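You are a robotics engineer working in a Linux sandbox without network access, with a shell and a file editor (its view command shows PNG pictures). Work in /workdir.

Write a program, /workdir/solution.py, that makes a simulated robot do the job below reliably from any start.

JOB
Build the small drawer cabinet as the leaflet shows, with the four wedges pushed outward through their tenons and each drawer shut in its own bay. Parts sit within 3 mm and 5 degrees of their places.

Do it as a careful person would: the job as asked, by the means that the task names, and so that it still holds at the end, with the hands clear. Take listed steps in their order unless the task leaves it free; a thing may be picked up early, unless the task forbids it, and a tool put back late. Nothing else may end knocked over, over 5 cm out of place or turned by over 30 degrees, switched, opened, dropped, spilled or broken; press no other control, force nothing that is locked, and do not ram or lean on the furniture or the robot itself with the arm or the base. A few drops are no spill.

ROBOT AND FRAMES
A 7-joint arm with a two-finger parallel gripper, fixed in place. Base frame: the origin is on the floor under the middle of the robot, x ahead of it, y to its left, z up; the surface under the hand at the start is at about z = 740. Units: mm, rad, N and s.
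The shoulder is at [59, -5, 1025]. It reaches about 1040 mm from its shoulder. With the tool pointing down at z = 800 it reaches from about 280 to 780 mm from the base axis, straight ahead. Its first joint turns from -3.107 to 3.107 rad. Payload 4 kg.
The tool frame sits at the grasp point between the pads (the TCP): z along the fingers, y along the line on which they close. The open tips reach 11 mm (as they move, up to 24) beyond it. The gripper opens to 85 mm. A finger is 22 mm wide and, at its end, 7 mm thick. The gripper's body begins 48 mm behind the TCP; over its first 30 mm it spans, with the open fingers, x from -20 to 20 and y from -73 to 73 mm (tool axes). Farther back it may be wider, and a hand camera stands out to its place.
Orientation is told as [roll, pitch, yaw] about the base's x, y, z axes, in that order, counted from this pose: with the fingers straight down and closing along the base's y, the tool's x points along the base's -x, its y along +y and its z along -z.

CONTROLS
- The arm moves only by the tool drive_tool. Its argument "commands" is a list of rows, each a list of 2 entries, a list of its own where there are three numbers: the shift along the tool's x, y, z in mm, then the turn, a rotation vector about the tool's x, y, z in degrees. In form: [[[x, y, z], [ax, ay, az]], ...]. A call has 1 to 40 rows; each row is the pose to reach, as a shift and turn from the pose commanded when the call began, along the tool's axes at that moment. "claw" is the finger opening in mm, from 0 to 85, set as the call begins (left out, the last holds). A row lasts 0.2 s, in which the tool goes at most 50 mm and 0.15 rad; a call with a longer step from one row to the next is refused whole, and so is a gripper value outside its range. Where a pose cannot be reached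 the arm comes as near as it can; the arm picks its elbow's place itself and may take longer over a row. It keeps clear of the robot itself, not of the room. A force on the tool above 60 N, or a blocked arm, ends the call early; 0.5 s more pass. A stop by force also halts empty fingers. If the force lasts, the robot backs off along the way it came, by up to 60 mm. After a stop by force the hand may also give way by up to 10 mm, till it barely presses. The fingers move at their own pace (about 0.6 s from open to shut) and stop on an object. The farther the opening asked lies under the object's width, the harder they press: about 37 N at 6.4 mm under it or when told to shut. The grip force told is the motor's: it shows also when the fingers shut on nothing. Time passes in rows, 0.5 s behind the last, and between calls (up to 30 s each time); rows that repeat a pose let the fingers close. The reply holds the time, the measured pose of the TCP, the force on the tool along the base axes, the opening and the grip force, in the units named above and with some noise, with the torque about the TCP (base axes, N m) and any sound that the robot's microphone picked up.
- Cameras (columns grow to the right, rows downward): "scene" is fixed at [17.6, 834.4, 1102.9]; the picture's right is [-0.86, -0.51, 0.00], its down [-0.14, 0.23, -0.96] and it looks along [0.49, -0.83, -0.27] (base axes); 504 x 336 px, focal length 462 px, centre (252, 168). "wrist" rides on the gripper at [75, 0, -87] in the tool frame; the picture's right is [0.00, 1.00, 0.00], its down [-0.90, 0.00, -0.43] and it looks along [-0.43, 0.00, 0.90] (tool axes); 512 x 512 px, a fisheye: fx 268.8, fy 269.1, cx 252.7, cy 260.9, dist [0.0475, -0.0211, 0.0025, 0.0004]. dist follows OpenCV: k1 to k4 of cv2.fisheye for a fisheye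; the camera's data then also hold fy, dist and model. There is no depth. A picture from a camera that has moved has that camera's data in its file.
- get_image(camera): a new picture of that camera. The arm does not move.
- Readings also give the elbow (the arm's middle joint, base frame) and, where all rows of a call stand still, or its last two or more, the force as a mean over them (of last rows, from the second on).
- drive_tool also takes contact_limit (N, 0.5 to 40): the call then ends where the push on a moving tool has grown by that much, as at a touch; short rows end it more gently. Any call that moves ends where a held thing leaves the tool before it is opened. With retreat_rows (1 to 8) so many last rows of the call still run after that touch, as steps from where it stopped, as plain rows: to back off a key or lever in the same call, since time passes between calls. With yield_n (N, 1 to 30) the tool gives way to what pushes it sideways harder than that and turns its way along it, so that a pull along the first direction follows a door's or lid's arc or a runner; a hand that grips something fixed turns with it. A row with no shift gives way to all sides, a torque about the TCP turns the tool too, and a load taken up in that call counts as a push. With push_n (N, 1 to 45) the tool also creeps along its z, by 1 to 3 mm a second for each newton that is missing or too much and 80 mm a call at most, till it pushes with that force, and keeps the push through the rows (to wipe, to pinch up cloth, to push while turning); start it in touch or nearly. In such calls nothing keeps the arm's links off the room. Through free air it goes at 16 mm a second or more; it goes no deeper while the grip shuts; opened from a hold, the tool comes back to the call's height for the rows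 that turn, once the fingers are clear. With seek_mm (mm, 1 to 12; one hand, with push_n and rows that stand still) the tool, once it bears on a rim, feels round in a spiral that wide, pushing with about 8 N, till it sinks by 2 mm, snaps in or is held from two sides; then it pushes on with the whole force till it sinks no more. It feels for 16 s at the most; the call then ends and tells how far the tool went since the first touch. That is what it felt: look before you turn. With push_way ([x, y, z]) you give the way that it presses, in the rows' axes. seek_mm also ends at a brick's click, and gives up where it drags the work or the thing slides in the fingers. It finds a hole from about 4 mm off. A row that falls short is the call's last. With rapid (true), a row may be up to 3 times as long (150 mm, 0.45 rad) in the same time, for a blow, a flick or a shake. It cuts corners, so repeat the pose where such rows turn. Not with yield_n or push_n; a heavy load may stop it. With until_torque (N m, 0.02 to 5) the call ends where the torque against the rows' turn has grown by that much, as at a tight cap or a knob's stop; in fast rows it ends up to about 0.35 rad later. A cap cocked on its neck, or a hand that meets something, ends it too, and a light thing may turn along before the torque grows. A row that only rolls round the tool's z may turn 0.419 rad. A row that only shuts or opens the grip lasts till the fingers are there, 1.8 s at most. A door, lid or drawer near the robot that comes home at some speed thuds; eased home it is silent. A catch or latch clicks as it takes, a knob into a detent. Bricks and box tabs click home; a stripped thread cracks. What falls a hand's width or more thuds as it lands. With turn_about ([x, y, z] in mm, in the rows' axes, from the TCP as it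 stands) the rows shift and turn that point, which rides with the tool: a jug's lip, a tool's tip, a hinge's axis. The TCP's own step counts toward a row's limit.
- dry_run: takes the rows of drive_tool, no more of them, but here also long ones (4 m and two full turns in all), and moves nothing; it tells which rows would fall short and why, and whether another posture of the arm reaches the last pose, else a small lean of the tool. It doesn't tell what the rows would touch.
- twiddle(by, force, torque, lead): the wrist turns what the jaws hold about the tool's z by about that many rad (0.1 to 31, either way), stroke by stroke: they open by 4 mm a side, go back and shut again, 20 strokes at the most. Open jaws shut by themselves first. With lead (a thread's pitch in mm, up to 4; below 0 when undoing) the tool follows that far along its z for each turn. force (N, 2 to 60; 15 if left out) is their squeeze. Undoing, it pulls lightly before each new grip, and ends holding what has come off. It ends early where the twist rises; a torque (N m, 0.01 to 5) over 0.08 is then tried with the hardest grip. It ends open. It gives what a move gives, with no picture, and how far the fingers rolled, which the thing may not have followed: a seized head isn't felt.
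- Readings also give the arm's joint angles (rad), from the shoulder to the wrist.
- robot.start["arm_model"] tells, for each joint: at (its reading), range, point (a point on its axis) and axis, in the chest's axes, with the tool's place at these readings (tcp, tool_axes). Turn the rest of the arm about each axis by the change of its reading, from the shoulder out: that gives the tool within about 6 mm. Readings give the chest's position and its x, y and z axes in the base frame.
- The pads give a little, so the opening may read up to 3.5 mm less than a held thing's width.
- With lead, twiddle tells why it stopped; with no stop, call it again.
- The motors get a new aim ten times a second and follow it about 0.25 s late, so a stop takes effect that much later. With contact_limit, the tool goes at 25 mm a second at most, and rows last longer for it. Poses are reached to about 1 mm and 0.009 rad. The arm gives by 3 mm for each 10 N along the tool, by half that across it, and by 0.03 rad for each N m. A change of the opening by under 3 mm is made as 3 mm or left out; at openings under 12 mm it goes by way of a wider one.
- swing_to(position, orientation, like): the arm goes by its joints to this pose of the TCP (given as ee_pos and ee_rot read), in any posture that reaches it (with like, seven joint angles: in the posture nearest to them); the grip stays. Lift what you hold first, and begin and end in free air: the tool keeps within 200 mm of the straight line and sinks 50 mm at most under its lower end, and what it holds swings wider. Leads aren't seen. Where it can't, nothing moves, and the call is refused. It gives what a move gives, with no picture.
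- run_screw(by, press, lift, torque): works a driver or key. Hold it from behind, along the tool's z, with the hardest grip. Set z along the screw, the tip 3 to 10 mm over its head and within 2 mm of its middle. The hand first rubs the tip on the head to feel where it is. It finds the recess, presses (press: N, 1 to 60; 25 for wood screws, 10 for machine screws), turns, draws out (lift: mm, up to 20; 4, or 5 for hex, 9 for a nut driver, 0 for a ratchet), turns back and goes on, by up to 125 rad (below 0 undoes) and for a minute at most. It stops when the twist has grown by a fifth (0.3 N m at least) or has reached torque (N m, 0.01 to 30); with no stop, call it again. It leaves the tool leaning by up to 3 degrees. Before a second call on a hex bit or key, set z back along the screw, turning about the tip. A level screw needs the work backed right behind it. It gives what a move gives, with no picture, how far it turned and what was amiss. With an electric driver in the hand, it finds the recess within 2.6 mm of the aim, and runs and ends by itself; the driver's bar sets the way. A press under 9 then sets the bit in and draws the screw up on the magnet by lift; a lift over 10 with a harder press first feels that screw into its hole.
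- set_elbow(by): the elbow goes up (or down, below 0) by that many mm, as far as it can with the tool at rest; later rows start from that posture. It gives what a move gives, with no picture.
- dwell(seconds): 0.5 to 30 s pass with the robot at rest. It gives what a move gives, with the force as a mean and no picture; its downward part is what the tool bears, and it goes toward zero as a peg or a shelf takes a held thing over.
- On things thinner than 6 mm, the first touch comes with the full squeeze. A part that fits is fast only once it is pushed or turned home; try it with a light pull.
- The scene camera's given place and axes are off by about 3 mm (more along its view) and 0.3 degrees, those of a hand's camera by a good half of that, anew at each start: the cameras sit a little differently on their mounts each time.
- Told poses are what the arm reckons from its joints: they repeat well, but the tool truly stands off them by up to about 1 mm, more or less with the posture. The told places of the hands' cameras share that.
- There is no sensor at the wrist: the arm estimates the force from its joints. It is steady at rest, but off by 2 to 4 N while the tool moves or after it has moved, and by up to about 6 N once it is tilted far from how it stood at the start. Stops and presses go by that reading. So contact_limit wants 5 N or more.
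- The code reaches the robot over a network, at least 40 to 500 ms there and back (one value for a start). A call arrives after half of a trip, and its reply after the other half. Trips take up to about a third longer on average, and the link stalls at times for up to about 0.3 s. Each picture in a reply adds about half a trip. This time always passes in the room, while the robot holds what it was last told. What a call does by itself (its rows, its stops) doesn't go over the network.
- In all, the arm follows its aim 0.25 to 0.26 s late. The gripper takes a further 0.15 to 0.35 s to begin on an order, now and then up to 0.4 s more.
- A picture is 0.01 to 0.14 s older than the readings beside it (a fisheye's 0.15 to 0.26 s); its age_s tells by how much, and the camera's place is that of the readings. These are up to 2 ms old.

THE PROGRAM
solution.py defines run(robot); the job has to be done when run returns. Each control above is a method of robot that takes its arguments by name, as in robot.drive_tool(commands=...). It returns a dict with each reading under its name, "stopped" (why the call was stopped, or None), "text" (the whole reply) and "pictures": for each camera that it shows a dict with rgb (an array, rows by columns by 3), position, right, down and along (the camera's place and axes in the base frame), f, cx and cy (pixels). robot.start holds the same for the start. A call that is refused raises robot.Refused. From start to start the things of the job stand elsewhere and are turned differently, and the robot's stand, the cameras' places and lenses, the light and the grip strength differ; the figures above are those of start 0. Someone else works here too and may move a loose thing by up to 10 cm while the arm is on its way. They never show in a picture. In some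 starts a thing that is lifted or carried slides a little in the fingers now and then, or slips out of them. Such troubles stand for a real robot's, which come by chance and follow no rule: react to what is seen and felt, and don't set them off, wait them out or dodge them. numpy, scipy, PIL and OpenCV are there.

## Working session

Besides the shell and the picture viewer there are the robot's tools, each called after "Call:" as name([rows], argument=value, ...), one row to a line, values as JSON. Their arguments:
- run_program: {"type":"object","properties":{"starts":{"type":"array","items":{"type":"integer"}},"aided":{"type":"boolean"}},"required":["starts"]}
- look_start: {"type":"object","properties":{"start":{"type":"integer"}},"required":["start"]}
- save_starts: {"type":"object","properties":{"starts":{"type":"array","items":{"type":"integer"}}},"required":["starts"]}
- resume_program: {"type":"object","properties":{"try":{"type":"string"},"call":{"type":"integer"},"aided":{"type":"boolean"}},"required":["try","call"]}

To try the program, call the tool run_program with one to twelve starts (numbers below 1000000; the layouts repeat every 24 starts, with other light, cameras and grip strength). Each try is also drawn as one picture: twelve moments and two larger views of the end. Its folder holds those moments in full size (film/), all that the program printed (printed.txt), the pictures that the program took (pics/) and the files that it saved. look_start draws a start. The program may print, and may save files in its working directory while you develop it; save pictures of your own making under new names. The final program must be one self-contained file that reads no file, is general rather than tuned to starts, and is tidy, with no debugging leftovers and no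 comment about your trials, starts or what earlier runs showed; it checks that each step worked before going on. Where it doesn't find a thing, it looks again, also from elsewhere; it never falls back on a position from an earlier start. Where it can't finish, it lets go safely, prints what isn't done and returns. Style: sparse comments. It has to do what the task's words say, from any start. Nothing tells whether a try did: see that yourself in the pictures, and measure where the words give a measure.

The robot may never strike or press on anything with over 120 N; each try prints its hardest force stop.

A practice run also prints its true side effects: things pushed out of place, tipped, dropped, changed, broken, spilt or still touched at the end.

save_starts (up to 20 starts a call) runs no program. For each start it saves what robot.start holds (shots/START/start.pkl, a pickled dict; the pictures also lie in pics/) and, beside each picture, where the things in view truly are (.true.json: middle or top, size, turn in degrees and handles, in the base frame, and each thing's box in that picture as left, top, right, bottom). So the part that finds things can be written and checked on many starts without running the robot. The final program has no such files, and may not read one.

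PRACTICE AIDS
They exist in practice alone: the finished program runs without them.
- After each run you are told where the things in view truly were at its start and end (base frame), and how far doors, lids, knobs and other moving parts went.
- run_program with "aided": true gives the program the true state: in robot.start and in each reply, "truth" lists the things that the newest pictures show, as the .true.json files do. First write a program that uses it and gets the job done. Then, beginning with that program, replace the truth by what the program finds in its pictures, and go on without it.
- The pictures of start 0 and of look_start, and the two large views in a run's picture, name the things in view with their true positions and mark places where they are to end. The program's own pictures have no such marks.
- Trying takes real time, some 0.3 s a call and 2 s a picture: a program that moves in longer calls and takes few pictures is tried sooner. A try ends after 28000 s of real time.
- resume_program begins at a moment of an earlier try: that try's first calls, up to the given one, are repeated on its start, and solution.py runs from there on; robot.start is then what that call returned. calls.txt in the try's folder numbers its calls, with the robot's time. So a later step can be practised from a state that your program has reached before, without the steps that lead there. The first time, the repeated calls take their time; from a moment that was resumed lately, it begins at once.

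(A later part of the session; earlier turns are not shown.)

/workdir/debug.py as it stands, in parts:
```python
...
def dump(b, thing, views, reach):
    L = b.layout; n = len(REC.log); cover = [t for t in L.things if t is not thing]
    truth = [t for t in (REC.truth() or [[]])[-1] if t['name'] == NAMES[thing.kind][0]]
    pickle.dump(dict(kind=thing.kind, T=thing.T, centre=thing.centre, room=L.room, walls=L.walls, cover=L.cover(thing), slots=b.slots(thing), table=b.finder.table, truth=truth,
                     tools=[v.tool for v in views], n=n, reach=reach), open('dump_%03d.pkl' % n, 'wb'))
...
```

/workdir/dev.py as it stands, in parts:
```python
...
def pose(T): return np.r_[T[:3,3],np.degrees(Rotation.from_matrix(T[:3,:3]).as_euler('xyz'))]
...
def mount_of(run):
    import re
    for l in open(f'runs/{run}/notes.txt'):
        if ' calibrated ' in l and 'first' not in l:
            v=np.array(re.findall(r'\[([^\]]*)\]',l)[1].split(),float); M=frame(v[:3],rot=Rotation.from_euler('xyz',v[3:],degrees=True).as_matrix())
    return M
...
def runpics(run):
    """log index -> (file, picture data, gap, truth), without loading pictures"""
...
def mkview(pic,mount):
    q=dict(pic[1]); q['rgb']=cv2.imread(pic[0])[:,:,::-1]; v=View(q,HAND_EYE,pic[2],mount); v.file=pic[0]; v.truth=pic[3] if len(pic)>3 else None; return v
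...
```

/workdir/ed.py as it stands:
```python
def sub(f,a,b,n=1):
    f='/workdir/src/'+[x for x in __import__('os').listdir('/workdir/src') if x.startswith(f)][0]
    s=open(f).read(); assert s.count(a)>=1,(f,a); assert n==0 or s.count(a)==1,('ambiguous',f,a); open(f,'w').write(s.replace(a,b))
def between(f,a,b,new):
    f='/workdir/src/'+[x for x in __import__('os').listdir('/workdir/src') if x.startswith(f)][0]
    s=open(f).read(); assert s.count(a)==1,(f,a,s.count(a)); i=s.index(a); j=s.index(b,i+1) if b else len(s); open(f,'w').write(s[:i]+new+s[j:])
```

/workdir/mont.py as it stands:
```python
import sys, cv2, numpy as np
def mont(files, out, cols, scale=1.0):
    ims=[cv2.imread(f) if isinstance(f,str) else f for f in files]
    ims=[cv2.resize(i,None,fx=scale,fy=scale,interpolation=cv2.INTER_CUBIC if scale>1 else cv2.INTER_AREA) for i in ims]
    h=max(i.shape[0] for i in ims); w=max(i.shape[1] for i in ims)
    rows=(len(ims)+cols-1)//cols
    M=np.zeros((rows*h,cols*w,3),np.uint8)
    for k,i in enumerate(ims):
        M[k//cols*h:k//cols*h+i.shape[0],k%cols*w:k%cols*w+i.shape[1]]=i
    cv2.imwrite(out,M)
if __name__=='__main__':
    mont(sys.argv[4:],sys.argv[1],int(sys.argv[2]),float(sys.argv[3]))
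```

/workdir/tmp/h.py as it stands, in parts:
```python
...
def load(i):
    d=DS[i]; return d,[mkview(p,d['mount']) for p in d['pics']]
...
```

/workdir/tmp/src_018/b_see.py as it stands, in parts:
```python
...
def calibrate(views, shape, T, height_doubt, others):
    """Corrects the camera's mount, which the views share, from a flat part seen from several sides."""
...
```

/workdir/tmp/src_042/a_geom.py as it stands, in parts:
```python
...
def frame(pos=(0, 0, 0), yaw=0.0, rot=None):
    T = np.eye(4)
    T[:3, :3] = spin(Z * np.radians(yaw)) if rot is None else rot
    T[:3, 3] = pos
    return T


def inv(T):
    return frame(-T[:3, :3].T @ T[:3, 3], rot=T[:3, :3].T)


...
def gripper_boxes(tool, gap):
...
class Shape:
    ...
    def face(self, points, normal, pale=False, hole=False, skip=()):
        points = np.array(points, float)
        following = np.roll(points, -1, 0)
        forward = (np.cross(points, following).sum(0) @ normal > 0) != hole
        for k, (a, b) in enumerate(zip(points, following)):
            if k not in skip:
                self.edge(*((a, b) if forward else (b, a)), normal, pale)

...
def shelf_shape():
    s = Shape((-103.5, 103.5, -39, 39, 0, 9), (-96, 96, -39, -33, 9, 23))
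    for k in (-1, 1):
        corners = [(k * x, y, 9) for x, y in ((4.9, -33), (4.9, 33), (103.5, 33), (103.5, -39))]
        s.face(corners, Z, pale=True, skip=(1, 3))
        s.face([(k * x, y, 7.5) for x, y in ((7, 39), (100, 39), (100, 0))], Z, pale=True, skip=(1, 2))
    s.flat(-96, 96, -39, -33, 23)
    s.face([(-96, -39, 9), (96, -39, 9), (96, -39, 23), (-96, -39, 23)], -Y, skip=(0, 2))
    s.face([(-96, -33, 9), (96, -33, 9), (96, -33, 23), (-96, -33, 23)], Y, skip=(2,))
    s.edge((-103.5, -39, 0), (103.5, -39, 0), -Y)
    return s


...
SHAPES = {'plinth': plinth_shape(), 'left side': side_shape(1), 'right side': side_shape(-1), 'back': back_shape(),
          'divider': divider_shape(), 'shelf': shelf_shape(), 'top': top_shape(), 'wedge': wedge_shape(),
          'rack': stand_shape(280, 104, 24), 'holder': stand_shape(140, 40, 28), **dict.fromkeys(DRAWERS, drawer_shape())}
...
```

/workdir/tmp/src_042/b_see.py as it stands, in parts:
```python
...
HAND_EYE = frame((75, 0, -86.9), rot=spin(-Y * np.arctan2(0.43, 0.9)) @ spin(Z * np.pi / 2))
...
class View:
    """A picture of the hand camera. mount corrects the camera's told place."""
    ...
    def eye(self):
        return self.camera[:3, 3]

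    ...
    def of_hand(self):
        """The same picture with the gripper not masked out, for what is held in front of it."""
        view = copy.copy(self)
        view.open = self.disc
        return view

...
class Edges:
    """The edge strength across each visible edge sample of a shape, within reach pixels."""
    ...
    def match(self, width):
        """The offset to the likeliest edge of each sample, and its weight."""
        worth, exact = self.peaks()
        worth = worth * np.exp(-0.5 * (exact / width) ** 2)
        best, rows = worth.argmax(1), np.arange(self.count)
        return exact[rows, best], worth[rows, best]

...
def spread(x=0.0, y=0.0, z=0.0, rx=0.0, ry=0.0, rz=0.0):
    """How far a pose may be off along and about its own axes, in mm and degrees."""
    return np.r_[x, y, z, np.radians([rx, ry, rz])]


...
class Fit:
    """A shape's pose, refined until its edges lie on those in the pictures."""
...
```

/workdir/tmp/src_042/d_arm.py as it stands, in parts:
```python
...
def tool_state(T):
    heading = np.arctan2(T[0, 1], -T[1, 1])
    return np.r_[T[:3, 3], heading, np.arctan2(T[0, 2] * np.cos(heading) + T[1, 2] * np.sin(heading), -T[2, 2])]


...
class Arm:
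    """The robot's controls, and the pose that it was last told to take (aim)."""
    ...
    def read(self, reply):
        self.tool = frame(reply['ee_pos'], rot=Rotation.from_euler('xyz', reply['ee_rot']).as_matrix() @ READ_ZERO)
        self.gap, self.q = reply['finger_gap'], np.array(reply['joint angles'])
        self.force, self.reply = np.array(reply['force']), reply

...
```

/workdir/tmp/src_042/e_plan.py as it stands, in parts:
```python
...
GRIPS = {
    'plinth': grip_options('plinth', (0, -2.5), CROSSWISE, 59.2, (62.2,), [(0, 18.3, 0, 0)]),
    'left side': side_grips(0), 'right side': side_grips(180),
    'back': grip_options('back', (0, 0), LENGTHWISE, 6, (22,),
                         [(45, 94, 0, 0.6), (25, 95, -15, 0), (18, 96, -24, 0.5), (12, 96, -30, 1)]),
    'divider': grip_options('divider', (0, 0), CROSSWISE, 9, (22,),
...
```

```bash
cd /workdir && ./r - <<'E'
import glob,re,pickle,numpy as np,collections
np.set_printoptions(precision=2,suppress=True,linewidth=170)
def arrs(l): return [np.array(a.split(),float) for a in re.findall(r'\[([^\]]*)\]',l)[1:] if re.fullmatch(r'[-\d\. e]+',a)]
idx=lambda l:int(l[1:].split()[0])-1
H=[];K=collections.defaultdict(list);E=collections.defaultdict(list);per=[]
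for d in sorted(glob.glob('runs/0[234]*_start*')):
    try: N=open(d+'/notes.txt').read().splitlines(); L=pickle.load(open(d+'/log.pkl','rb'))
    except: continue
    fresh=None;h=None;mine=collections.defaultdict(list)
    for i,l in enumerate(N):
        w=l.split()
        if len(w)>3 and w[2]=='height': h=float(w[3]); H.append(h)
        if len(w)>3 and w[2]=='gripped':
            g=idx(l); fresh=np.array(L[g][2]['ee_pos'])[2]-L[g-1][2]['ee_pos'][2]
        if len(w)>3 and w[2]=='held' and fresh is not None:
            kind=w[4] if w[4] in('side','drawer') else w[3]; a=arrs(l)
            K[kind].append([fresh,*a[0][:3],*a[1][:3]]); mine[kind].append(a[1][2]+fresh); fresh=None
            if len(a)>=4: E[kind].append([*a[2],*a[3]])
    if h and mine['shelf'] and mine['top'] and mine['drawer']: per.append([h-740,*[np.median(mine[k]) for k in('shelf','top','drawer','side')]])
print('height',np.median(H),np.std(H),len(H))
mad=lambda a:1.48*np.median(np.abs(a-np.median(a,0)),0)
for k,v in K.items(): v=np.array(v); print(k,len(v),np.median(v,0),mad(v))
for k,v in E.items(): v=np.array(v); print('err',k,len(v),np.median(v,0),mad(v))
per=np.array(per); per=per[np.abs(per).max(1)<4]; print(len(per),np.median(per,0),mad(per)); print(np.corrcoef(per.T))
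E
```

```text
height 738.9767447688375 2.694793312880094 128
wedge 387 [ 0.1  -0.03  0.09  0.   -0.01  0.06  0.  ] [0.15 0.12 0.37 0.   0.07 0.52 0.  ]
plinth 64 [ 0.3  -0.06 -0.16 -0.99 -0.06 -0.17 -1.01] [0.3  0.07 0.48 0.35 0.07 0.5  0.34]
side 186 [ 0.3   0.06  0.03 -0.26  0.1   0.07 -0.34] [0.15 0.81 0.41 0.34 0.8  0.41 0.44]
back 98 [ 0.1   0.56 -0.1   0.    0.   -0.1   0.  ] [0.15 0.53 0.16 0.   0.   0.16 0.  ]
divider 370 [ 0.1  -0.07  0.    0.   -0.07  0.    0.  ] [0.15 0.09 0.36 0.   0.09 0.52 0.  ]
shelf 153 [ 0.2  -0.4   0.06 -1.18 -0.46  0.06 -1.4 ] [0.15 0.43 0.06 0.34 0.49 0.06 0.55]
top 78 [ 0.3   0.07  0.03 -1.02  0.06  0.01 -1.35] [0.15 0.29 0.22 0.44 0.35 0.23 0.5 ]
drawer 216 [ 0.2  -0.04  1.59 -0.54 -0.05  1.9  -0.63] [0.15 0.09 0.96 0.38 0.09 1.08 0.41]
err wedge 223 [-0.1 -0.1 -0.2 -0.1 -0.2 -0.2] [0.89 0.59 0.59 0.74 0.74 0.59]
err plinth 42 [-0.15 -0.1  -0.9  -0.2   0.05  0.05] [0.67 0.59 0.52 0.59 0.52 0.52]
err side 128 [-0.2   0.1  -0.3  -0.15  0.   -0.05] [0.74 0.74 0.59 0.96 0.89 0.52]
err back 67 [ 0.  -0.4 -0.5 -0.3  0.  -0.5] [0.89 0.74 0.44 1.33 0.89 0.44]
err divider 222 [-0.4 -0.4 -0.2 -0.3 -0.4 -0.2] [0.89 0.89 0.59 0.89 0.89 0.59]
err shelf 97 [-0.3 -0.2 -1.  -0.1 -0.4  0.1] [0.59 0.59 0.3  0.89 0.74 0.44]
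err top 52 [-0.1  -0.05 -1.   -0.35 -0.2   0.  ] [0.67 0.67 0.3  0.74 0.74 0.44]
err drawer 62 [-0.15 -0.4  -0.85 -0.45 -1.   -0.2 ] [0.81 0.44 0.52 1.04 1.33 0.44]
47 [-0.98 -1.24 -0.99 -0.34 -0.04] [0.39 0.56 0.56 0.28 0.35]
[[1.   0.5  0.39 0.41 0.55]
 [0.5  1.   0.45 0.25 0.53]
 [0.39 0.45 1.   0.53 0.51]
 [0.41 0.25 0.53 1.   0.43]
 [0.55 0.53 0.51 0.43 1.  ]]
```

```bash
cd /workdir && cat > shelfres.py <<'E'
from dev import *
import re,collections
def arrs(l): return [np.array(a.split(),float) for a in re.findall(r'\[([^\]]*)\]',l)[1:] if re.fullmatch(r'[-\d\. e]+',a)]
S=SHAPES['shelf']; res=collections.defaultdict(list); out=[]
for d in sorted(glob.glob('runs/04[03]_start*')+glob.glob('runs/03[78]_start*')):
    run=d[5:]
    try: N=open(d+'/notes.txt').read().splitlines(); pics,L=runpics(run); m=mount_of(run)
    except Exception as e: continue
    off=None
    for l in N:
        if 'gripped shelf' in l: off=arrs(l)[0]
        if 'held shelf' in l and off is not None:
            v=mkview(pics[int(l[1:].split()[0])],m); o=off; off=None
            if abs(tool_state(v.tool)[4])>0.05: continue
            cover=gripper_boxes(v.tool,v.gap); best=None
            for g in GRIPS['shelf']:
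                if abs(tool_state(g.T)[4])>0.01: continue
                T=v.tool@frame((0,0,-o[2]))@inv(g.T)
                f=Fit([v.of_hand()],S,T,spread(1.2,.6,0,.25,.01,.25),cover,g.T[:3,3],False)
                z=Fit([v.of_hand()],S,T,spread(3,.6,3,.25,.01,.25),cover,g.T[:3,3])
                w=Fit([v.of_hand()],S,T,spread(3,.6,3,.25,3,.25),cover,g.T[:3,3])
                if best is None or z.score>best[2].score: best=(T,f,z,w)
            T,f,z,w=best
            if z.score<0.6: continue
            out.append([z.score,f.score,*pose(inv(T)@z.T)[[0,2]],*pose(inv(T)@w.T)[[0,2,4]]])
            Tz=T@frame(pose(inv(T)@z.T)[:3]*(0,1,0))
            e=Edges(v.of_hand(),S,Tz,cover,6); o_,w_=e.match(3.0)
            for i,a,b,p in zip(e.index,o_,w_,e.pull@Tz[:3,:3]):
                s=S.samples[i]; al=np.abs(s[3:6]).argmax(); key=(al,)+tuple(round(float(abs(s[k]) if k==0 else s[k]),1) for k in range(3) if k!=al)
                if b>0.2: res[key].append([a,*p])
out=np.array(out); print(len(out),np.median(out,0),out.std(0))
for k,v in sorted(res.items()):
    v=np.array(v); print(k,len(v),'offset px',np.percentile(v[:,0],[25,50,75]),'pull',np.median(np.abs(v[:,1:]),0)*np.sign(np.median(v[:,1:],0)))
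E
./r shelfres.py
```

```text
50 [ 0.77  0.56 -0.51 -1.57 -0.45 -1.31  0.36] [0.03 0.06 0.56 0.49 0.54 0.45 0.33]
(np.int64(0), -39.0, 23.0) 2230 offset px [-0.81 -0.47 -0.08] pull [ 0.   -2.37  0.07]
(np.int64(0), -33.0, 23.0) 2039 offset px [-0.61 -0.37 -0.11] pull [-0.    2.45  0.07]
(np.int64(1), 4.9, 9.0) 1417 offset px [-0.93 -0.02  0.79] pull [-1.77  0.    0.99]
(np.int64(1), 96.0, 23.0) 216 offset px [-2.48 -1.46  1.91] pull [2.57 0.   0.88]
(np.int64(1), 103.5, 9.0) 870 offset px [-3.29 -2.23 -1.27] pull [2.16 0.   0.78]
```

```bash
cd /workdir && cat > heldres.py <<'E'
from dev import *
import re,collections
def arrs(l): return [np.array(a.split(),float) for a in re.findall(r'\[([^\]]*)\]',l)[1:] if re.fullmatch(r'[-\d\. e]+',a)]
def cases(kind):
    f=f'tmp/held_{kind}.pkl'
    if os.path.exists(f): return pickle.load(open(f,'rb'))
    C=[]
    for d in sorted(glob.glob('runs/04[03]_start*')+glob.glob('runs/03[4-9]_start*')):
        run=d[5:]
        try: N=open(d+'/notes.txt').read().splitlines(); pics,L=runpics(run); m=mount_of(run)
        except Exception as e: continue
        off=None
        for l in N:
            if 'gripped '+kind in l: off=arrs(l)[0]
            if 'held '+kind in l and off is not None:
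                pic=pics[int(l[1:].split()[0])]; v=mkview(pic,m); o=off; off=None
                cover=gripper_boxes(v.tool,v.gap); best=None
                for g in GRIPS[kind]:
                    if abs(tool_state(g.T)[4]-tool_state(v.tool)[4])>0.05 or abs(g.width-v.gap)>3: continue
                    T=v.tool@inv(g.T@frame(o[:3]*(1,0,1)))
                    z=Fit([v.of_hand()],SHAPES[kind],T,spread(2,2,2,.25,.25,.25),cover,g.T[:3,3])
                    if best is None or z.score>best[1].score: best=(T,z,g.T[:3,3])
                if best and best[1].score>0.55: C.append((pic,m,best[0],best[2]))
    pickle.dump(C,open(f,'wb')); return C
def study(kind,S=None,show=True):
    S=S or SHAPES[kind]; res=collections.defaultdict(list); out=[]
    for pic,m,T,piv in cases(kind):
        v=mkview(pic,m); cover=gripper_boxes(v.tool,v.gap)
        z=Fit([v.of_hand()],S,T,spread(3,3,3,.25,.25,.25),cover,piv)
        out.append([z.score,*pose(inv(T)@z.T)[:3]*(np.sign((inv(T)@v.camera)[0,3]),np.sign((inv(T)@v.camera)[1,3]),1)])
        if not show: continue
        e=Edges(v.of_hand(),S,T,cover,7); o_,w_=e.match(3.0); mine=collections.defaultdict(list)
        cam=(inv(T)@v.camera)[:3,3]
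        for i,a,b,p in zip(e.index,o_,w_,e.pull@T[:3,:3]):
            s=S.samples[i]; al=np.abs(s[3:6]).argmax(); k=1-al
            if al<2 and b>0.2 and abs(p[k])>0.3:
                sg=np.sign(cam[k]) if abs(cam[k])>20 else np.sign(s[k]); mine[('xy'[k],round(float(s[k]*sg),1),round(float(s[2]),1),abs(cam[k])>20)].append(a/p[k]*sg)
        for k,x in mine.items():
            if len(x)>3: res[k].append(np.median(x))
    out=np.array(out); print(kind,len(out),np.median(out,0),1.48*np.median(np.abs(out-np.median(out,0)),0))
    for k,v in sorted(res.items()):
        if len(v)>5: print('  ',k,len(v),np.percentile(v,[25,50,75]))
if __name__=='__main__':
    for k in ('shelf','plinth','top'): study(k)
E
./r heldres.py
```

```text
shelf 75 [ 0.77 -0.45 -0.06 -1.57] [0.03 0.52 0.07 0.31]
   ('x', -4.9, 9.0, np.True_) 75 [-0.08  0.32  0.69]
   ('x', 4.9, 9.0, np.True_) 75 [-0.05  0.38  0.68]
   ('x', 96.0, 23.0, np.True_) 75 [-0.92 -0.45  0.63]
   ('x', 103.5, 9.0, np.True_) 72 [-1.41 -1.02 -0.7 ]
   ('y', 33.0, 23.0, np.True_) 75 [0.05 0.09 0.13]
   ('y', 39.0, 23.0, np.True_) 75 [-0.29 -0.24 -0.19]
plinth 32 [ 0.86 -0.06 -0.45 -1.04] [0.02 0.07 0.62 0.34]
   ('x', 29.6, 24.0, np.False_) 32 [-0.46 -0.41 -0.34]
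   ('x', 39.4, 24.0, np.False_) 32 [-0.37 -0.33 -0.22]
   ('x', 98.6, 24.0, np.False_) 32 [-1.16 -0.95 -0.76]
   ('x', 111.4, 24.0, np.False_) 32 [-1.4  -1.2  -0.97]
   ('x', 125.0, 24.0, np.False_) 32 [-1.56 -1.31 -1.05]
   ('y', -55.0, 24.0, np.True_) 32 [0.5  0.73 1.29]
   ('y', -38.9, 24.0, np.True_) 27 [0.26 0.58 1.22]
   ('y', -25.4, 24.0, np.True_) 28 [0.14 0.48 0.93]
   ('y', 25.4, 24.0, np.True_) 32 [-0.37 -0.03  0.43]
   ('y', 33.9, 24.0, np.True_) 27 [-0.39 -0.14  0.39]
   ('y', 55.0, 24.0, np.True_) 32 [-0.76 -0.24  0.04]
top 33 [ 0.87 -0.08 -0.13 -1.3 ] [0.03 0.25 0.39 0.6 ]
   ('x', -125.0, 12.0, np.True_) 7 [0.29 1.32 1.79]
   ('x', -111.4, 12.0, np.True_) 7 [0.61 1.51 2.04]
   ('x', -98.6, 12.0, np.True_) 8 [0.26 1.15 1.3 ]
   ('x', 98.6, 12.0, np.False_) 23 [-0.93 -0.69 -0.12]
   ('x', 111.4, 12.0, np.False_) 22 [-1.43 -0.8  -0.51]
   ('x', 125.0, 12.0, np.False_) 22 [-1.43 -0.81 -0.36]
   ('y', 6.6, 12.0, np.False_) 28 [-0.21 -0.14 -0.09]
   ('y', 33.4, 12.0, np.False_) 28 [-0.3  -0.14  0.02]
   ('y', 55.0, 12.0, np.False_) 28 [-0.62 -0.43 -0.22]
```

```bash
cd /workdir && sed -n '/^def pads_shape/,/^def /p' src/a_geom.py | head -24; sed -n '/^class View/,/^class Edges/p' src/b_see.py | head -50; cat > calstat.py <<'E'
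from dev import *
M=[]
for d in sorted(glob.glob('shots/*/start.pkl')):
    s=pickle.load(open(d,'rb'))
    if abs(s['finger_gap']-85)>2: continue
    class R: start=s
    a=Arm(R); g=globals(); g['note']=lambda *a:None
    v=View(s['pictures']['wrist'],a.hand_eye,a.gap,a.mount)
    if a.calibrate(v): M.append(pose(a.mount))
M=np.array(M); print(len(M),M.mean(0),M.std(0))
E
./r calstat.py
```

```text
def pads_shape():
    """The pads of the open fingers, in the tool's frame."""
    s = Shape((-10, 10, 45, 48, -25, 8), (-10, 10, -48, -45, -25, 8), step=1)
    for k in (-1, 1):
        s.face([(11, k * y, z) for y, z in ((43.95, 8.05), (49.1, 8.05), (49.1, -25.9), (43.95, -25.9))], X)
        s.face([(x, k * 42.6, z) for x, z in ((10, 11.6), (-11, 11.45), (-11, -23))], -k * Y, skip=(2,))
    return s


DRAWERS = ('blue drawer', 'red drawer', 'yellow drawer')
SHAPES = {'plinth': plinth_shape(), 'left side': side_shape(1), 'right side': side_shape(-1), 'back': back_shape(),
          'divider': divider_shape(), 'shelf': shelf_shape(), 'top': top_shape(), 'wedge': wedge_shape(),
          'rack': stand_shape(280, 104, 24), 'holder': stand_shape(140, 40, 28), **dict.fromkeys(DRAWERS, drawer_shape())}
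STANDS = [('rack', frame()), ('holder', frame((295, 73, 0)))]
RACKED = [('left side', frame((-117, 0, 24))), ('right side', frame((-67, 0, 24))), ('back', frame((295, 73, 6))),
          *[('divider', frame((x, 0, 10))) for x in (-15, 29, 73, 117)]]
SHAPES['kit'] = joined([(SHAPES[kind], T) for kind, T in STANDS + RACKED])
FALLEN = {**SHAPES, 'wedge': fallen_wedge_shape(), **dict.fromkeys(DRAWERS, fallen_drawer_shape())}
GROOVES = {kind: grooved(Shape(*SHAPES[kind].boxes), inward) for kind, inward in (('left side', 1), ('right side', -1))}
FEET = [foot_shape(x) for x in (-103.5, 103.5)]
EDGE_ON = ('back', 'divider')


def rests(kind, *rolls):
class View:
    """A picture of the hand camera. mount corrects the camera's told place."""

    def __init__(self, picture, hand_eye, gap, mount):
        self.lens = picture['f'], picture['fy'], picture['cx'] - 0.5, picture['cy'] - 0.5, np.asarray(picture['dist'])
        self.told = camera_pose(picture)
        self.tool, self.gap, self.mount = self.told @ inv(hand_eye), gap, mount
        self.rgb = np.asarray(picture['rgb'], np.float32)
        r, g, b = cv2.split(cv2.GaussianBlur(self.rgb, (0, 0), 0.6))
        self.tones = cv2.merge([(r + g + b) / 3, r - g, (r + g) / 2 - b])
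        r, g, b = (np.log(cv2.GaussianBlur(c, (0, 0), 0.6) + 4) for c in (r, g, b))
        # what is overexposed counts as pale wood
        self.hues = cv2.merge([g, r - g, np.where(g > CLIPPED, np.maximum(g - b, 0.33), g - b)])
        self.disc = np.zeros(self.rgb.shape[:2], np.uint8)
        cv2.circle(self.disc, (round(self.lens[2]), round(self.lens[3])), 289, 1, -1)
        self.disc[:6], self.disc[-6:], self.disc[:, :6], self.disc[:, -6:] = 0, 0, 0, 0
        hand = np.array([apply(T, corners_of(box)) for T, box in gripper_boxes(self.tool, gap)])
        self.open = self.disc & cv2.erode(self.paint(np.ones_like(self.disc), hand), np.ones((7, 7), np.uint8))

    @property
    def camera(self):
        return self.told @ self.mount

    @property
    def eye(self):
        return self.camera[:3, 3]

    def project(self, points):
        fx, fy, cx, cy, k = self.lens
        c = apply(inv(self.camera), points)
        r = np.hypot(c[..., 0], c[..., 1]) + 1e-9
        t = np.minimum(np.arctan2(r, c[..., 2]), 1.5)
        t2 = t * t
        scale = t * (1 + t2 * (k[0] + t2 * (k[1] + t2 * (k[2] + t2 * k[3])))) / r
        return np.stack([cx + fx * scale * c[..., 0], cy + fy * scale * c[..., 1]], -1)

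    def rays(self, uv):
        fx, fy, cx, cy, k = self.lens
        xy, angles = (uv - (cx, cy)) / (fx, fy), np.linspace(0, 1.5, 300)
        t = np.interp(np.linalg.norm(xy, axis=1), angles * np.polyval([*k[::-1], 1], angles ** 2), angles)[:, None]
        return np.c_[np.sin(t) * unit(xy), np.cos(t)] @ self.camera[:3, :3].T

    def paint(self, mask, solids):
        """Clears the mask where the solids show, each given by eight corners."""
        solids = solids[(apply(inv(self.camera), solids)[..., 2] > 0).any(1)]
        for uv in self.project((solids[:, :, None] + solids[:, None]).reshape(-1, 64, 3) / 2):
            cv2.fillConvexPoly(mask, cv2.convexHull(uv.round().astype(np.int32)), 0)
        return mask

    def of_hand(self):
calibrated 0.93 [ 0.98 -0.06 -2.32 -0.07  0.01 -0.04]
calibrated 0.92 [ 0.22  1.22 -2.64  0.08 -0.06 -0.16]
calibrated 0.9 [ 1.15  0.88 -1.65 -0.04 -0.02  0.03]
calibrated 0.87 [-2.01 -1.29 -2.13 -0.07 -0.04 -0.02]
calibrated 0.9 [ 0.11 -0.92  0.83  0.    0.03 -0.19]
calibrated 0.9 [-0.57 -1.45 -1.48  0.04 -0.02 -0.02]
calibrated 0.89 [-0.12 -0.61  0.58  0.07  0.06  0.03]
calibrated 0.92 [-0.42  0.42 -1.    0.04  0.02 -0.07]
calibrated 0.93 [-1.83  0.67  2.24  0.04  0.08  0.14]
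calibrated 0.85 [-0.56 -0.49  2.26  0.03  0.09 -0.  ]
calibrated 0.94 [ 1.04 -0.1  -2.18 -0.04  0.19  0.06]
calibrated 0.9 [ 0.39 -0.11 -1.04  0.01  0.03 -0.08]
calibrated 0.9 [-0.1  -1.32  2.61 -0.1  -0.08  0.03]
calibrated 0.93 [ 1.33  0.76  2.52  0.19 -0.04  0.01]
calibrated 0.89 [ 1.4  -0.16  0.53 -0.01  0.1  -0.  ]
calibrated 0.94 [ 0.07  0.05  2.07 -0.01 -0.06  0.  ]
calibrated 0.87 [-0.04  0.24  0.99  0.06 -0.08 -0.06]
calibrated 0.93 [0.9  1.17 0.24 0.06 0.04 0.02]
calibrated 0.94 [ 0.26 -1.3  -2.84  0.05  0.08  0.09]
calibrated 0.93 [ 0.99  0.43 -1.76  0.04  0.08 -0.07]
calibrated 0.92 [-1.38 -1.08 -0.    0.07  0.05 -0.02]
calibrated 0.94 [ 0.92  1.96 -4.44  0.02  0.12  0.26]
calibrated 0.9 [-1.1   0.33 -2.95  0.    0.04  0.03]
calibrated 0.94 [-0.16  1.35  0.47  0.03  0.06 -0.04]
calibrated 0.92 [ 1.83  0.51 -0.72 -0.01  0.07  0.1 ]
calibrated 0.93 [-0.65 -1.    3.08  0.01 -0.01  0.08]
calibrated 0.92 [ 0.72 -0.14 -0.25  0.01 -0.   -0.07]
calibrated 0.85 [-2.11  0.3  -1.14  0.06 -0.04 -0.04]
calibrated 0.94 [-0.56  0.64 -1.1  -0.03 -0.    0.01]
calibrated 0.91 [-0.78 -0.7   0.69  0.12 -0.04  0.12]
calibrated 0.92 [ 1.14 -0.5  -1.74 -0.13 -0.03  0.02]
calibrated 0.92 [ 0.92  0.15 -1.06  0.01  0.01  0.07]
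calibrated 0.93 [-2.59 -0.31 -1.23  0.01 -0.05 -0.11]
calibrated 0.92 [-0.78 -0.18  5.22  0.08  0.    0.09]
calibrated 0.94 [ 0.21  2.13  2.56 -0.05 -0.07 -0.22]
calibrated 0.9 [ 0.34  0.05 -0.51 -0.05  0.08  0.02]
calibrated 0.9 [ 0.68 -1.16 -0.07  0.08  0.28  0.23]
calibrated 0.87 [-0.22 -0.53 -1.88 -0.01 -0.02 -0.11]
calibrated 0.94 [-0.7   0.25 -2.55  0.04  0.01 -0.09]
calibrated 0.92 [-0.25  0.87  1.   -0.01 -0.09 -0.07]
calibrated 0.94 [0.2  0.79 0.42 0.02 0.03 0.03]
calibrated 0.95 [ 0.06  1.43  0.62  0.03  0.09 -0.02]
calibrated 0.93 [-1.54 -0.15  0.41  0.04 -0.07  0.08]
calibrated 0.93 [-0.67  0.27 -1.16  0.09 -0.02 -0.18]
calibrated 0.92 [-0.39  2.03 -0.53  0.11  0.01 -0.07]
calibrated 0.89 [ 1.86  0.98  0.29  0.08 -0.05  0.05]
calibrated 0.92 [ 0.75  1.19  1.3   0.13 -0.08 -0.12]
calibrated 0.92 [-0.78 -1.3   0.58  0.03  0.01 -0.24]
calibrated 0.91 [ 0.8   0.36  2.8   0.02 -0.01 -0.04]
calibrated 0.91 [-0.1  -2.71  5.56 -0.06  0.03 -0.  ]
calibrated 0.86 [ 0.72 -0.44  0.77  0.02  0.12 -0.06]
calibrated 0.92 [-0.38 -1.42  3.39  0.1  -0.09 -0.15]
calibrated 0.92 [-0.81 -1.6   0.89  0.02 -0.03 -0.09]
calibrated 0.91 [-0.54 -0.41 -2.46 -0.08 -0.04  0.03]
calibrated 0.89 [-0.33 -0.04  1.9   0.12  0.02 -0.04]
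calibrated 0.91 [-1.81  1.39 -3.55  0.02  0.02  0.11]
calibrated 0.94 [-1.33 -1.42  1.24  0.09 -0.02  0.  ]
calibrated 0.94 [-0.74  1.7   1.21  0.12  0.09  0.01]
calibrated 0.9 [ 1.68 -0.37  1.08  0.04  0.1   0.05]
calibrated 0.92 [ 0.65  1.81 -0.75 -0.   -0.06 -0.12]
calibrated 0.9 [-0.21  0.13  0.43  0.06 -0.08  0.01]
calibrated 0.91 [ 0.17 -0.87  5.04  0.07  0.02 -0.04]
calibrated 0.89 [2.02 0.33 0.89 0.05 0.12 0.01]
calibrated 0.9 [-1.    1.36 -0.99 -0.03 -0.01 -0.06]
calibrated 0.91 [-0.95 -0.89 -2.67 -0.03  0.01  0.17]
calibrated 0.94 [-1.06  0.1  -3.42 -0.08 -0.03 -0.09]
calibrated 0.91 [ 0.96  0.42  0.88 -0.01  0.03  0.12]
calibrated 0.92 [-0.43 -0.31 -2.11  0.    0.12  0.19]
calibrated 0.91 [-0.91  0.05 -2.83  0.06 -0.07  0.03]
calibrated 0.93 [ 0.54 -2.09 -0.84 -0.04  0.02 -0.1 ]
calibrated 0.94 [-1.96  0.3   3.82  0.02 -0.06  0.09]
calibrated 0.91 [-0.42  2.26  1.92  0.04 -0.12 -0.02]
calibrated 0.92 [ 1.05 -0.68  2.73  0.01 -0.01  0.08]
calibrated 0.91 [-0.57 -0.07 -0.59  0.07  0.07  0.11]
calibrated 0.91 [-0.04  0.69 -0.82  0.07 -0.03 -0.01]
calibrated 0.9 [ 0.17  0.74  3.08 -0.08 -0.05  0.17]
calibrated 0.94 [-0.36  0.4   0.95 -0.05  0.07  0.12]
calibrated 0.93 [ 0.58 -0.04  0.27 -0.06  0.06  0.1 ]
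calibrated 0.88 [0.6  1.69 1.2  0.05 0.08 0.08]
calibrated 0.93 [ 1.47  0.1   0.75  0.05  0.01 -0.08]
calibrated 0.92 [ 0.95 -1.52  0.74  0.09  0.04 -0.05]
calibrated 0.9 [ 2.36 -0.89  0.43 -0.03 -0.02 -0.03]
calibrated 0.93 [ 0.62 -0.02 -7.14  0.04  0.05 -0.09]
calibrated 0.91 [ 2.43 -0.85 -0.56  0.01 -0.04 -0.01]
calibrated 0.91 [-0.52 -0.91 -2.12  0.09  0.03 -0.  ]
calibrated 0.86 [-1.1   0.89 -1.69  0.06 -0.1  -0.08]
calibrated 0.93 [ 0.05 -0.23  2.39  0.01 -0.09 -0.03]
calibrated 0.91 [-1.99 -0.52 -0.36  0.01  0.05  0.05]
calibrated 0.92 [-1.24  1.75  1.16  0.01 -0.01  0.18]
calibrated 0.92 [ 0.83 -2.85 -2.07  0.11  0.03  0.03]
calibrated 0.91 [ 1.51 -0.13  2.72  0.02  0.14  0.06]
calibrated 0.9 [-0.71  0.55  2.34  0.05  0.13 -0.04]
calibrated 0.86 [-1.79  1.2   0.04  0.09  0.   -0.08]
calibrated 0.91 [ 0.5  -1.08 -1.11  0.   -0.02  0.08]
calibrated 0.92 [-0.19 -0.7  -0.68  0.04 -0.02  0.01]
calibrated 0.93 [ 0.08 -1.91 -1.02  0.02  0.01 -0.01]
calibrated 0.89 [-1.01 -0.35  2.68  0.04  0.1   0.2 ]
calibrated 0.88 [ 1.71 -1.29 -1.7   0.09  0.1  -0.02]
calibrated 0.94 [ 0.26  1.54  1.45 -0.01 -0.03 -0.05]
calibrated 0.94 [-0.3   1.64  0.85  0.04  0.12  0.09]
calibrated 0.89 [ 0.21 -0.97 -0.52  0.02  0.07  0.06]
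calibrated 0.93 [ 0.42  2.01 -1.23  0.06 -0.01 -0.13]
calibrated 0.93 [-0.71  0.25 -2.43 -0.03 -0.    0.01]
calibrated 0.88 [ 0.59 -1.27 -2.46 -0.02 -0.13 -0.18]
104 [-0.01  0.01  0.01  0.02  0.01  0.  ] [1.03 1.07 2.1  0.05 0.07 0.1 ]
```

```bash
cd /workdir && cp -r src tmp/src_043 && ./r - <<'E'
from ed import *
sub('a',"((43.95, 8.05), (49.1, 8.05), (49.1, -25.9), (43.95, -25.9))","((43.95, 7.05), (49.1, 7.05), (49.1, -26.9), (43.95, -26.9))")
sub('a',"((10, 11.6), (-11, 11.45), (-11, -23))","((10, 10.6), (-11, 10.45), (-11, -24))")
sub('a',"(-10, 10, 45, 48, -25, 8), (-10, 10, -48, -45, -25, 8), step=1","(-10, 10, 45, 48, -26, 7), (-10, 10, -48, -45, -26, 7), step=1")
sub('a',"""((4.9, -33), (4.9, 33), (103.5, 33), (103.5, -39))]
        s.face(corners, Z, pale=True, skip=(1, 3))
        s.face([(k * x, y, 7.5) for x, y in ((7, 39), (100, 39), (100, 0))], Z, pale=True, skip=(1, 2))
""","""((4.9, -33), (4.9, 33), (103.2, 33), (103.2, -39))]
        s.face(corners, Z, pale=True, skip=(1, 3))
""")
E
cat >> dev.py <<'E'
def remount(m):
    """A mount from before the pad model was shifted, as it would be now."""
    return inv(HAND_EYE)@frame((0,0,-1))@HAND_EYE@m
E
sed -i 's/v=mkview(pic,m); cover=gripper_boxes(v.tool,v.gap)$/v=mkview(pic,remount(m)); cover=gripper_boxes(v.tool,v.gap)/' heldres.py; ./r heldres.py; ./r calstat.py | tail -1; ./r - <<'E'
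from dev import *
print(pose(remount(np.eye(4))))
E
```

```text
shelf 75 [ 0.77 -0.42 -0.07 -0.33] [0.03 0.6  0.07 0.31]
   ('x', -4.9, 9.0, np.True_) 75 [-0.69 -0.27  0.06]
   ('x', 4.9, 9.0, np.True_) 75 [-0.57 -0.12  0.17]
   ('x', 96.0, 23.0, np.True_) 75 [-0.73 -0.44  0.09]
   ('x', 103.2, 9.0, np.True_) 74 [-0.94 -0.44 -0.08]
   ('y', 33.0, 23.0, np.True_) 75 [0.02 0.06 0.11]
   ('y', 39.0, 23.0, np.True_) 75 [-0.27 -0.21 -0.17]
plinth 32 [ 0.87 -0.06 -0.44 -0.05] [0.02 0.07 0.63 0.34]
   ('x', 29.6, 24.0, np.False_) 32 [-0.19 -0.13 -0.04]
   ('x', 39.4, 24.0, np.False_) 32 [0.02 0.07 0.18]
   ('x', 98.6, 24.0, np.False_) 32 [-0.21  0.04  0.23]
   ('x', 111.4, 24.0, np.False_) 32 [-0.29 -0.06  0.18]
   ('x', 125.0, 24.0, np.False_) 32 [-0.32 -0.07  0.18]
   ('y', -55.0, 24.0, np.True_) 32 [-0.77 -0.56  0.01]
   ('y', -38.9, 24.0, np.True_) 27 [-0.83 -0.48  0.11]
   ('y', -25.4, 24.0, np.True_) 28 [-0.86 -0.47 -0.06]
   ('y', 25.4, 24.0, np.True_) 32 [-0.85 -0.49 -0.12]
   ('y', 33.9, 24.0, np.True_) 27 [-0.78 -0.47 -0.  ]
   ('y', 55.0, 24.0, np.True_) 32 [-0.79 -0.42 -0.17]
top 33 [ 0.87 -0.07 -0.07 -0.47] [0.03 0.3  0.19 0.52]
   ('x', -125.0, 12.0, np.True_) 8 [-0.02  0.94  1.77]
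   ('x', -111.4, 12.0, np.True_) 8 [0.8  1.37 2.03]
   ('x', -98.6, 12.0, np.True_) 9 [-0.23  0.42  1.37]
   ('x', 98.6, 12.0, np.False_) 22 [-0.68 -0.33 -0.14]
   ('x', 111.4, 12.0, np.False_) 22 [-0.84 -0.41 -0.17]
   ('x', 125.0, 12.0, np.False_) 22 [-0.78 -0.43 -0.1 ]
   ('y', 6.6, 12.0, np.False_) 28 [-0.17 -0.13 -0.05]
   ('y', 33.4, 12.0, np.False_) 28 [-0.28 -0.03  0.14]
   ('y', 55.0, 12.0, np.False_) 28 [-0.41 -0.18 -0.03]
104 [-0.01  0.44 -0.9   0.02  0.01  0.  ] [1.03 1.07 2.1  0.06 0.07 0.1 ]
[-0.    0.43 -0.9   0.    0.    0.  ]
```

```bash
cd /workdir && sed -n '/^class Shape/,/^def plinth_shape/p' src/a_geom.py; sed -n '/^class Boxes/,/^def /p' src/a_geom.py | head -60; grep -h " overlook " runs/04[03]_start*/notes.txt | awk '{print $4}' | sort -n | awk '{a[NR]=$1} END{print NR, a[int(NR*.01)],a[int(NR*.05)],a[int(NR*.25)],a[int(NR*.5)],a[int(NR*.75)]}'
```

```text
class Shape:
    """Solid boxes and sampled edges. A pale edge is brighter on its face's side."""

    def __init__(self, *boxes, step=4.0):
        self.boxes, self.step, self.samples, self.lines = list(boxes), step, np.zeros((0, 13)), set()
        self.limits = np.array(boxes, float).reshape(-1, 3, 2)
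        self.lo, self.hi = self.limits[:, :, 0].min(0), self.limits[:, :, 1].max(0)
        self.middle, self.size = (self.lo + self.hi) / 2, np.linalg.norm(self.hi - self.lo)
        self.corners = np.vstack([corners_of(box) for box in boxes])

    def edge(self, a, b, normal, pale=False):
        """Seen from outside, the face lies to the left of the way from a to b."""
        self.lines |= {(tuple(a), tuple(b)), (tuple(b), tuple(a))}
        a, b = np.array(a, float), np.array(b, float)
        length = np.linalg.norm(b - a)
        count = max(4, round(length / self.step))
        along = unit(b - a)
        rest = np.r_[along, np.cross(along, normal), normal, pale]
        ends = min(1.5, length / 4) / length
        rows = [np.r_[a + t * (b - a), rest] for t in np.linspace(ends, 1 - ends, count)]
        self.samples = np.vstack([self.samples, rows])

    def face(self, points, normal, pale=False, hole=False, skip=()):
        points = np.array(points, float)
        following = np.roll(points, -1, 0)
        forward = (np.cross(points, following).sum(0) @ normal > 0) != hole
        for k, (a, b) in enumerate(zip(points, following)):
            if k not in skip:
                self.edge(*((a, b) if forward else (b, a)), normal, pale)

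    def flat(self, x0, x1, y0, y1, z, **how):
        self.face([(x0, y0, z), (x1, y0, z), (x1, y1, z), (x0, y1, z)], Z, **how)

    def prism(self, profile, x0, x1, skip=()):
        """A profile in y, z, given anticlockwise, drawn out along x."""
        for x, normal in ((x0, -X), (x1, X)):
            self.face([(x, *p) for p in profile], normal, skip=skip)
        for k, (a, b) in enumerate(zip(profile, profile[1:] + profile[:1])):
            if k not in skip:
                normal = unit(np.array([0.0, b[1] - a[1], a[0] - b[0]]))
                self.face([(x0, *a), (x1, *a), (x1, *b), (x0, *b)], normal)

    def block(self, x0, x1, y0, y1, z0, z1, skip=()):
        self.prism([(y0, z0), (y1, z0), (y1, z1), (y0, z1)], x0, x1, skip)

    @functools.lru_cache(None)
    def balls(self):
        balls = []
        for limits in self.limits:
            r = min(6.0, np.ptp(limits, axis=1).min() / 2)
            centres = grid(*[span(lo + r, hi - r, 16) for lo, hi in limits])
            balls.append(np.c_[centres, np.full(len(centres), r)])
        return np.vstack(balls)


def joined(pieces):
    """One shape from pieces given as (shape, frame), turned by right angles only."""
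    s = Shape(*[np.sort(apply(T, np.reshape(box, (3, 2)).T), 0).T.ravel() for shape, T in pieces for box in shape.boxes])
    for shape, T in pieces:
        rows = shape.samples.copy()
        rows[:, :12] = (rows[:, :12].reshape(-1, 3) @ T[:3, :3].T).reshape(-1, 12)
        rows[:, :3] += T[:3, 3]
        s.samples = np.vstack([s.samples, rows])
    return s


def plinth_shape():
class Boxes:
    """Oriented boxes, each given as (frame, (x0, x1, y0, y1, z0, z1))."""

    def __init__(self, items):
        limits = np.array([b for _, b in items], float).reshape(-1, 3, 2)
        frames = np.array([T for T, _ in items]).reshape(-1, 4, 4)
        self.axes = frames[:, :3, :3]
        self.half = (limits[:, :, 1] - limits[:, :, 0]) / 2
        self.mid = np.einsum('nij,nj->ni', self.axes, limits.mean(2)) + frames[:, :3, 3]

    def local(self, points, pick=slice(None)):
        return (points[None] - self.mid[pick, None]) @ self.axes[pick]

    def distance(self, points, pick=slice(None)):
        q = np.abs(self.local(points, pick)) - self.half[pick, None]
        return np.sqrt((np.maximum(q, 0) ** 2).sum(-1)) + np.minimum(q.max(-1), 0)

    def clearance(self, balls, enough=30.0):
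        """The smallest gap to balls given as rows of x, y, z, radius."""
        best = enough
        for chunk in np.array_split(balls, max(1, len(balls) // 300)):
            mid = chunk[:, :3].mean(0)
            reach = (np.linalg.norm(chunk[:, :3] - mid, axis=1) + chunk[:, 3]).max()
            pick = self.distance(mid[None])[:, 0] < reach + best
            if pick.any():
                best = min(best, (self.distance(chunk[:, :3], pick) - chunk[:, 3]).min())
        return best

    def hide(self, eye, points, grow=-0.25):
        """Which points can't be seen from the eye."""
        if not len(self.mid) or not len(points):
            return np.zeros(len(points), bool)
        origin = self.local(eye[None])
        way = self.local(points) - origin + 1e-9
        half = self.half[:, None] + grow
        a, b = (-half - origin) / way, (half - origin) / way
        enter, leave = np.minimum(a, b).max(-1), np.maximum(a, b).min(-1)
        return ((enter < leave) & (enter < 1) & (leave > 0)).any(0)


# ---------------------------------------------------------------- the gripper

def finger_joints(gap):
673 0.18 0.46 0.56 0.6 0.64
```

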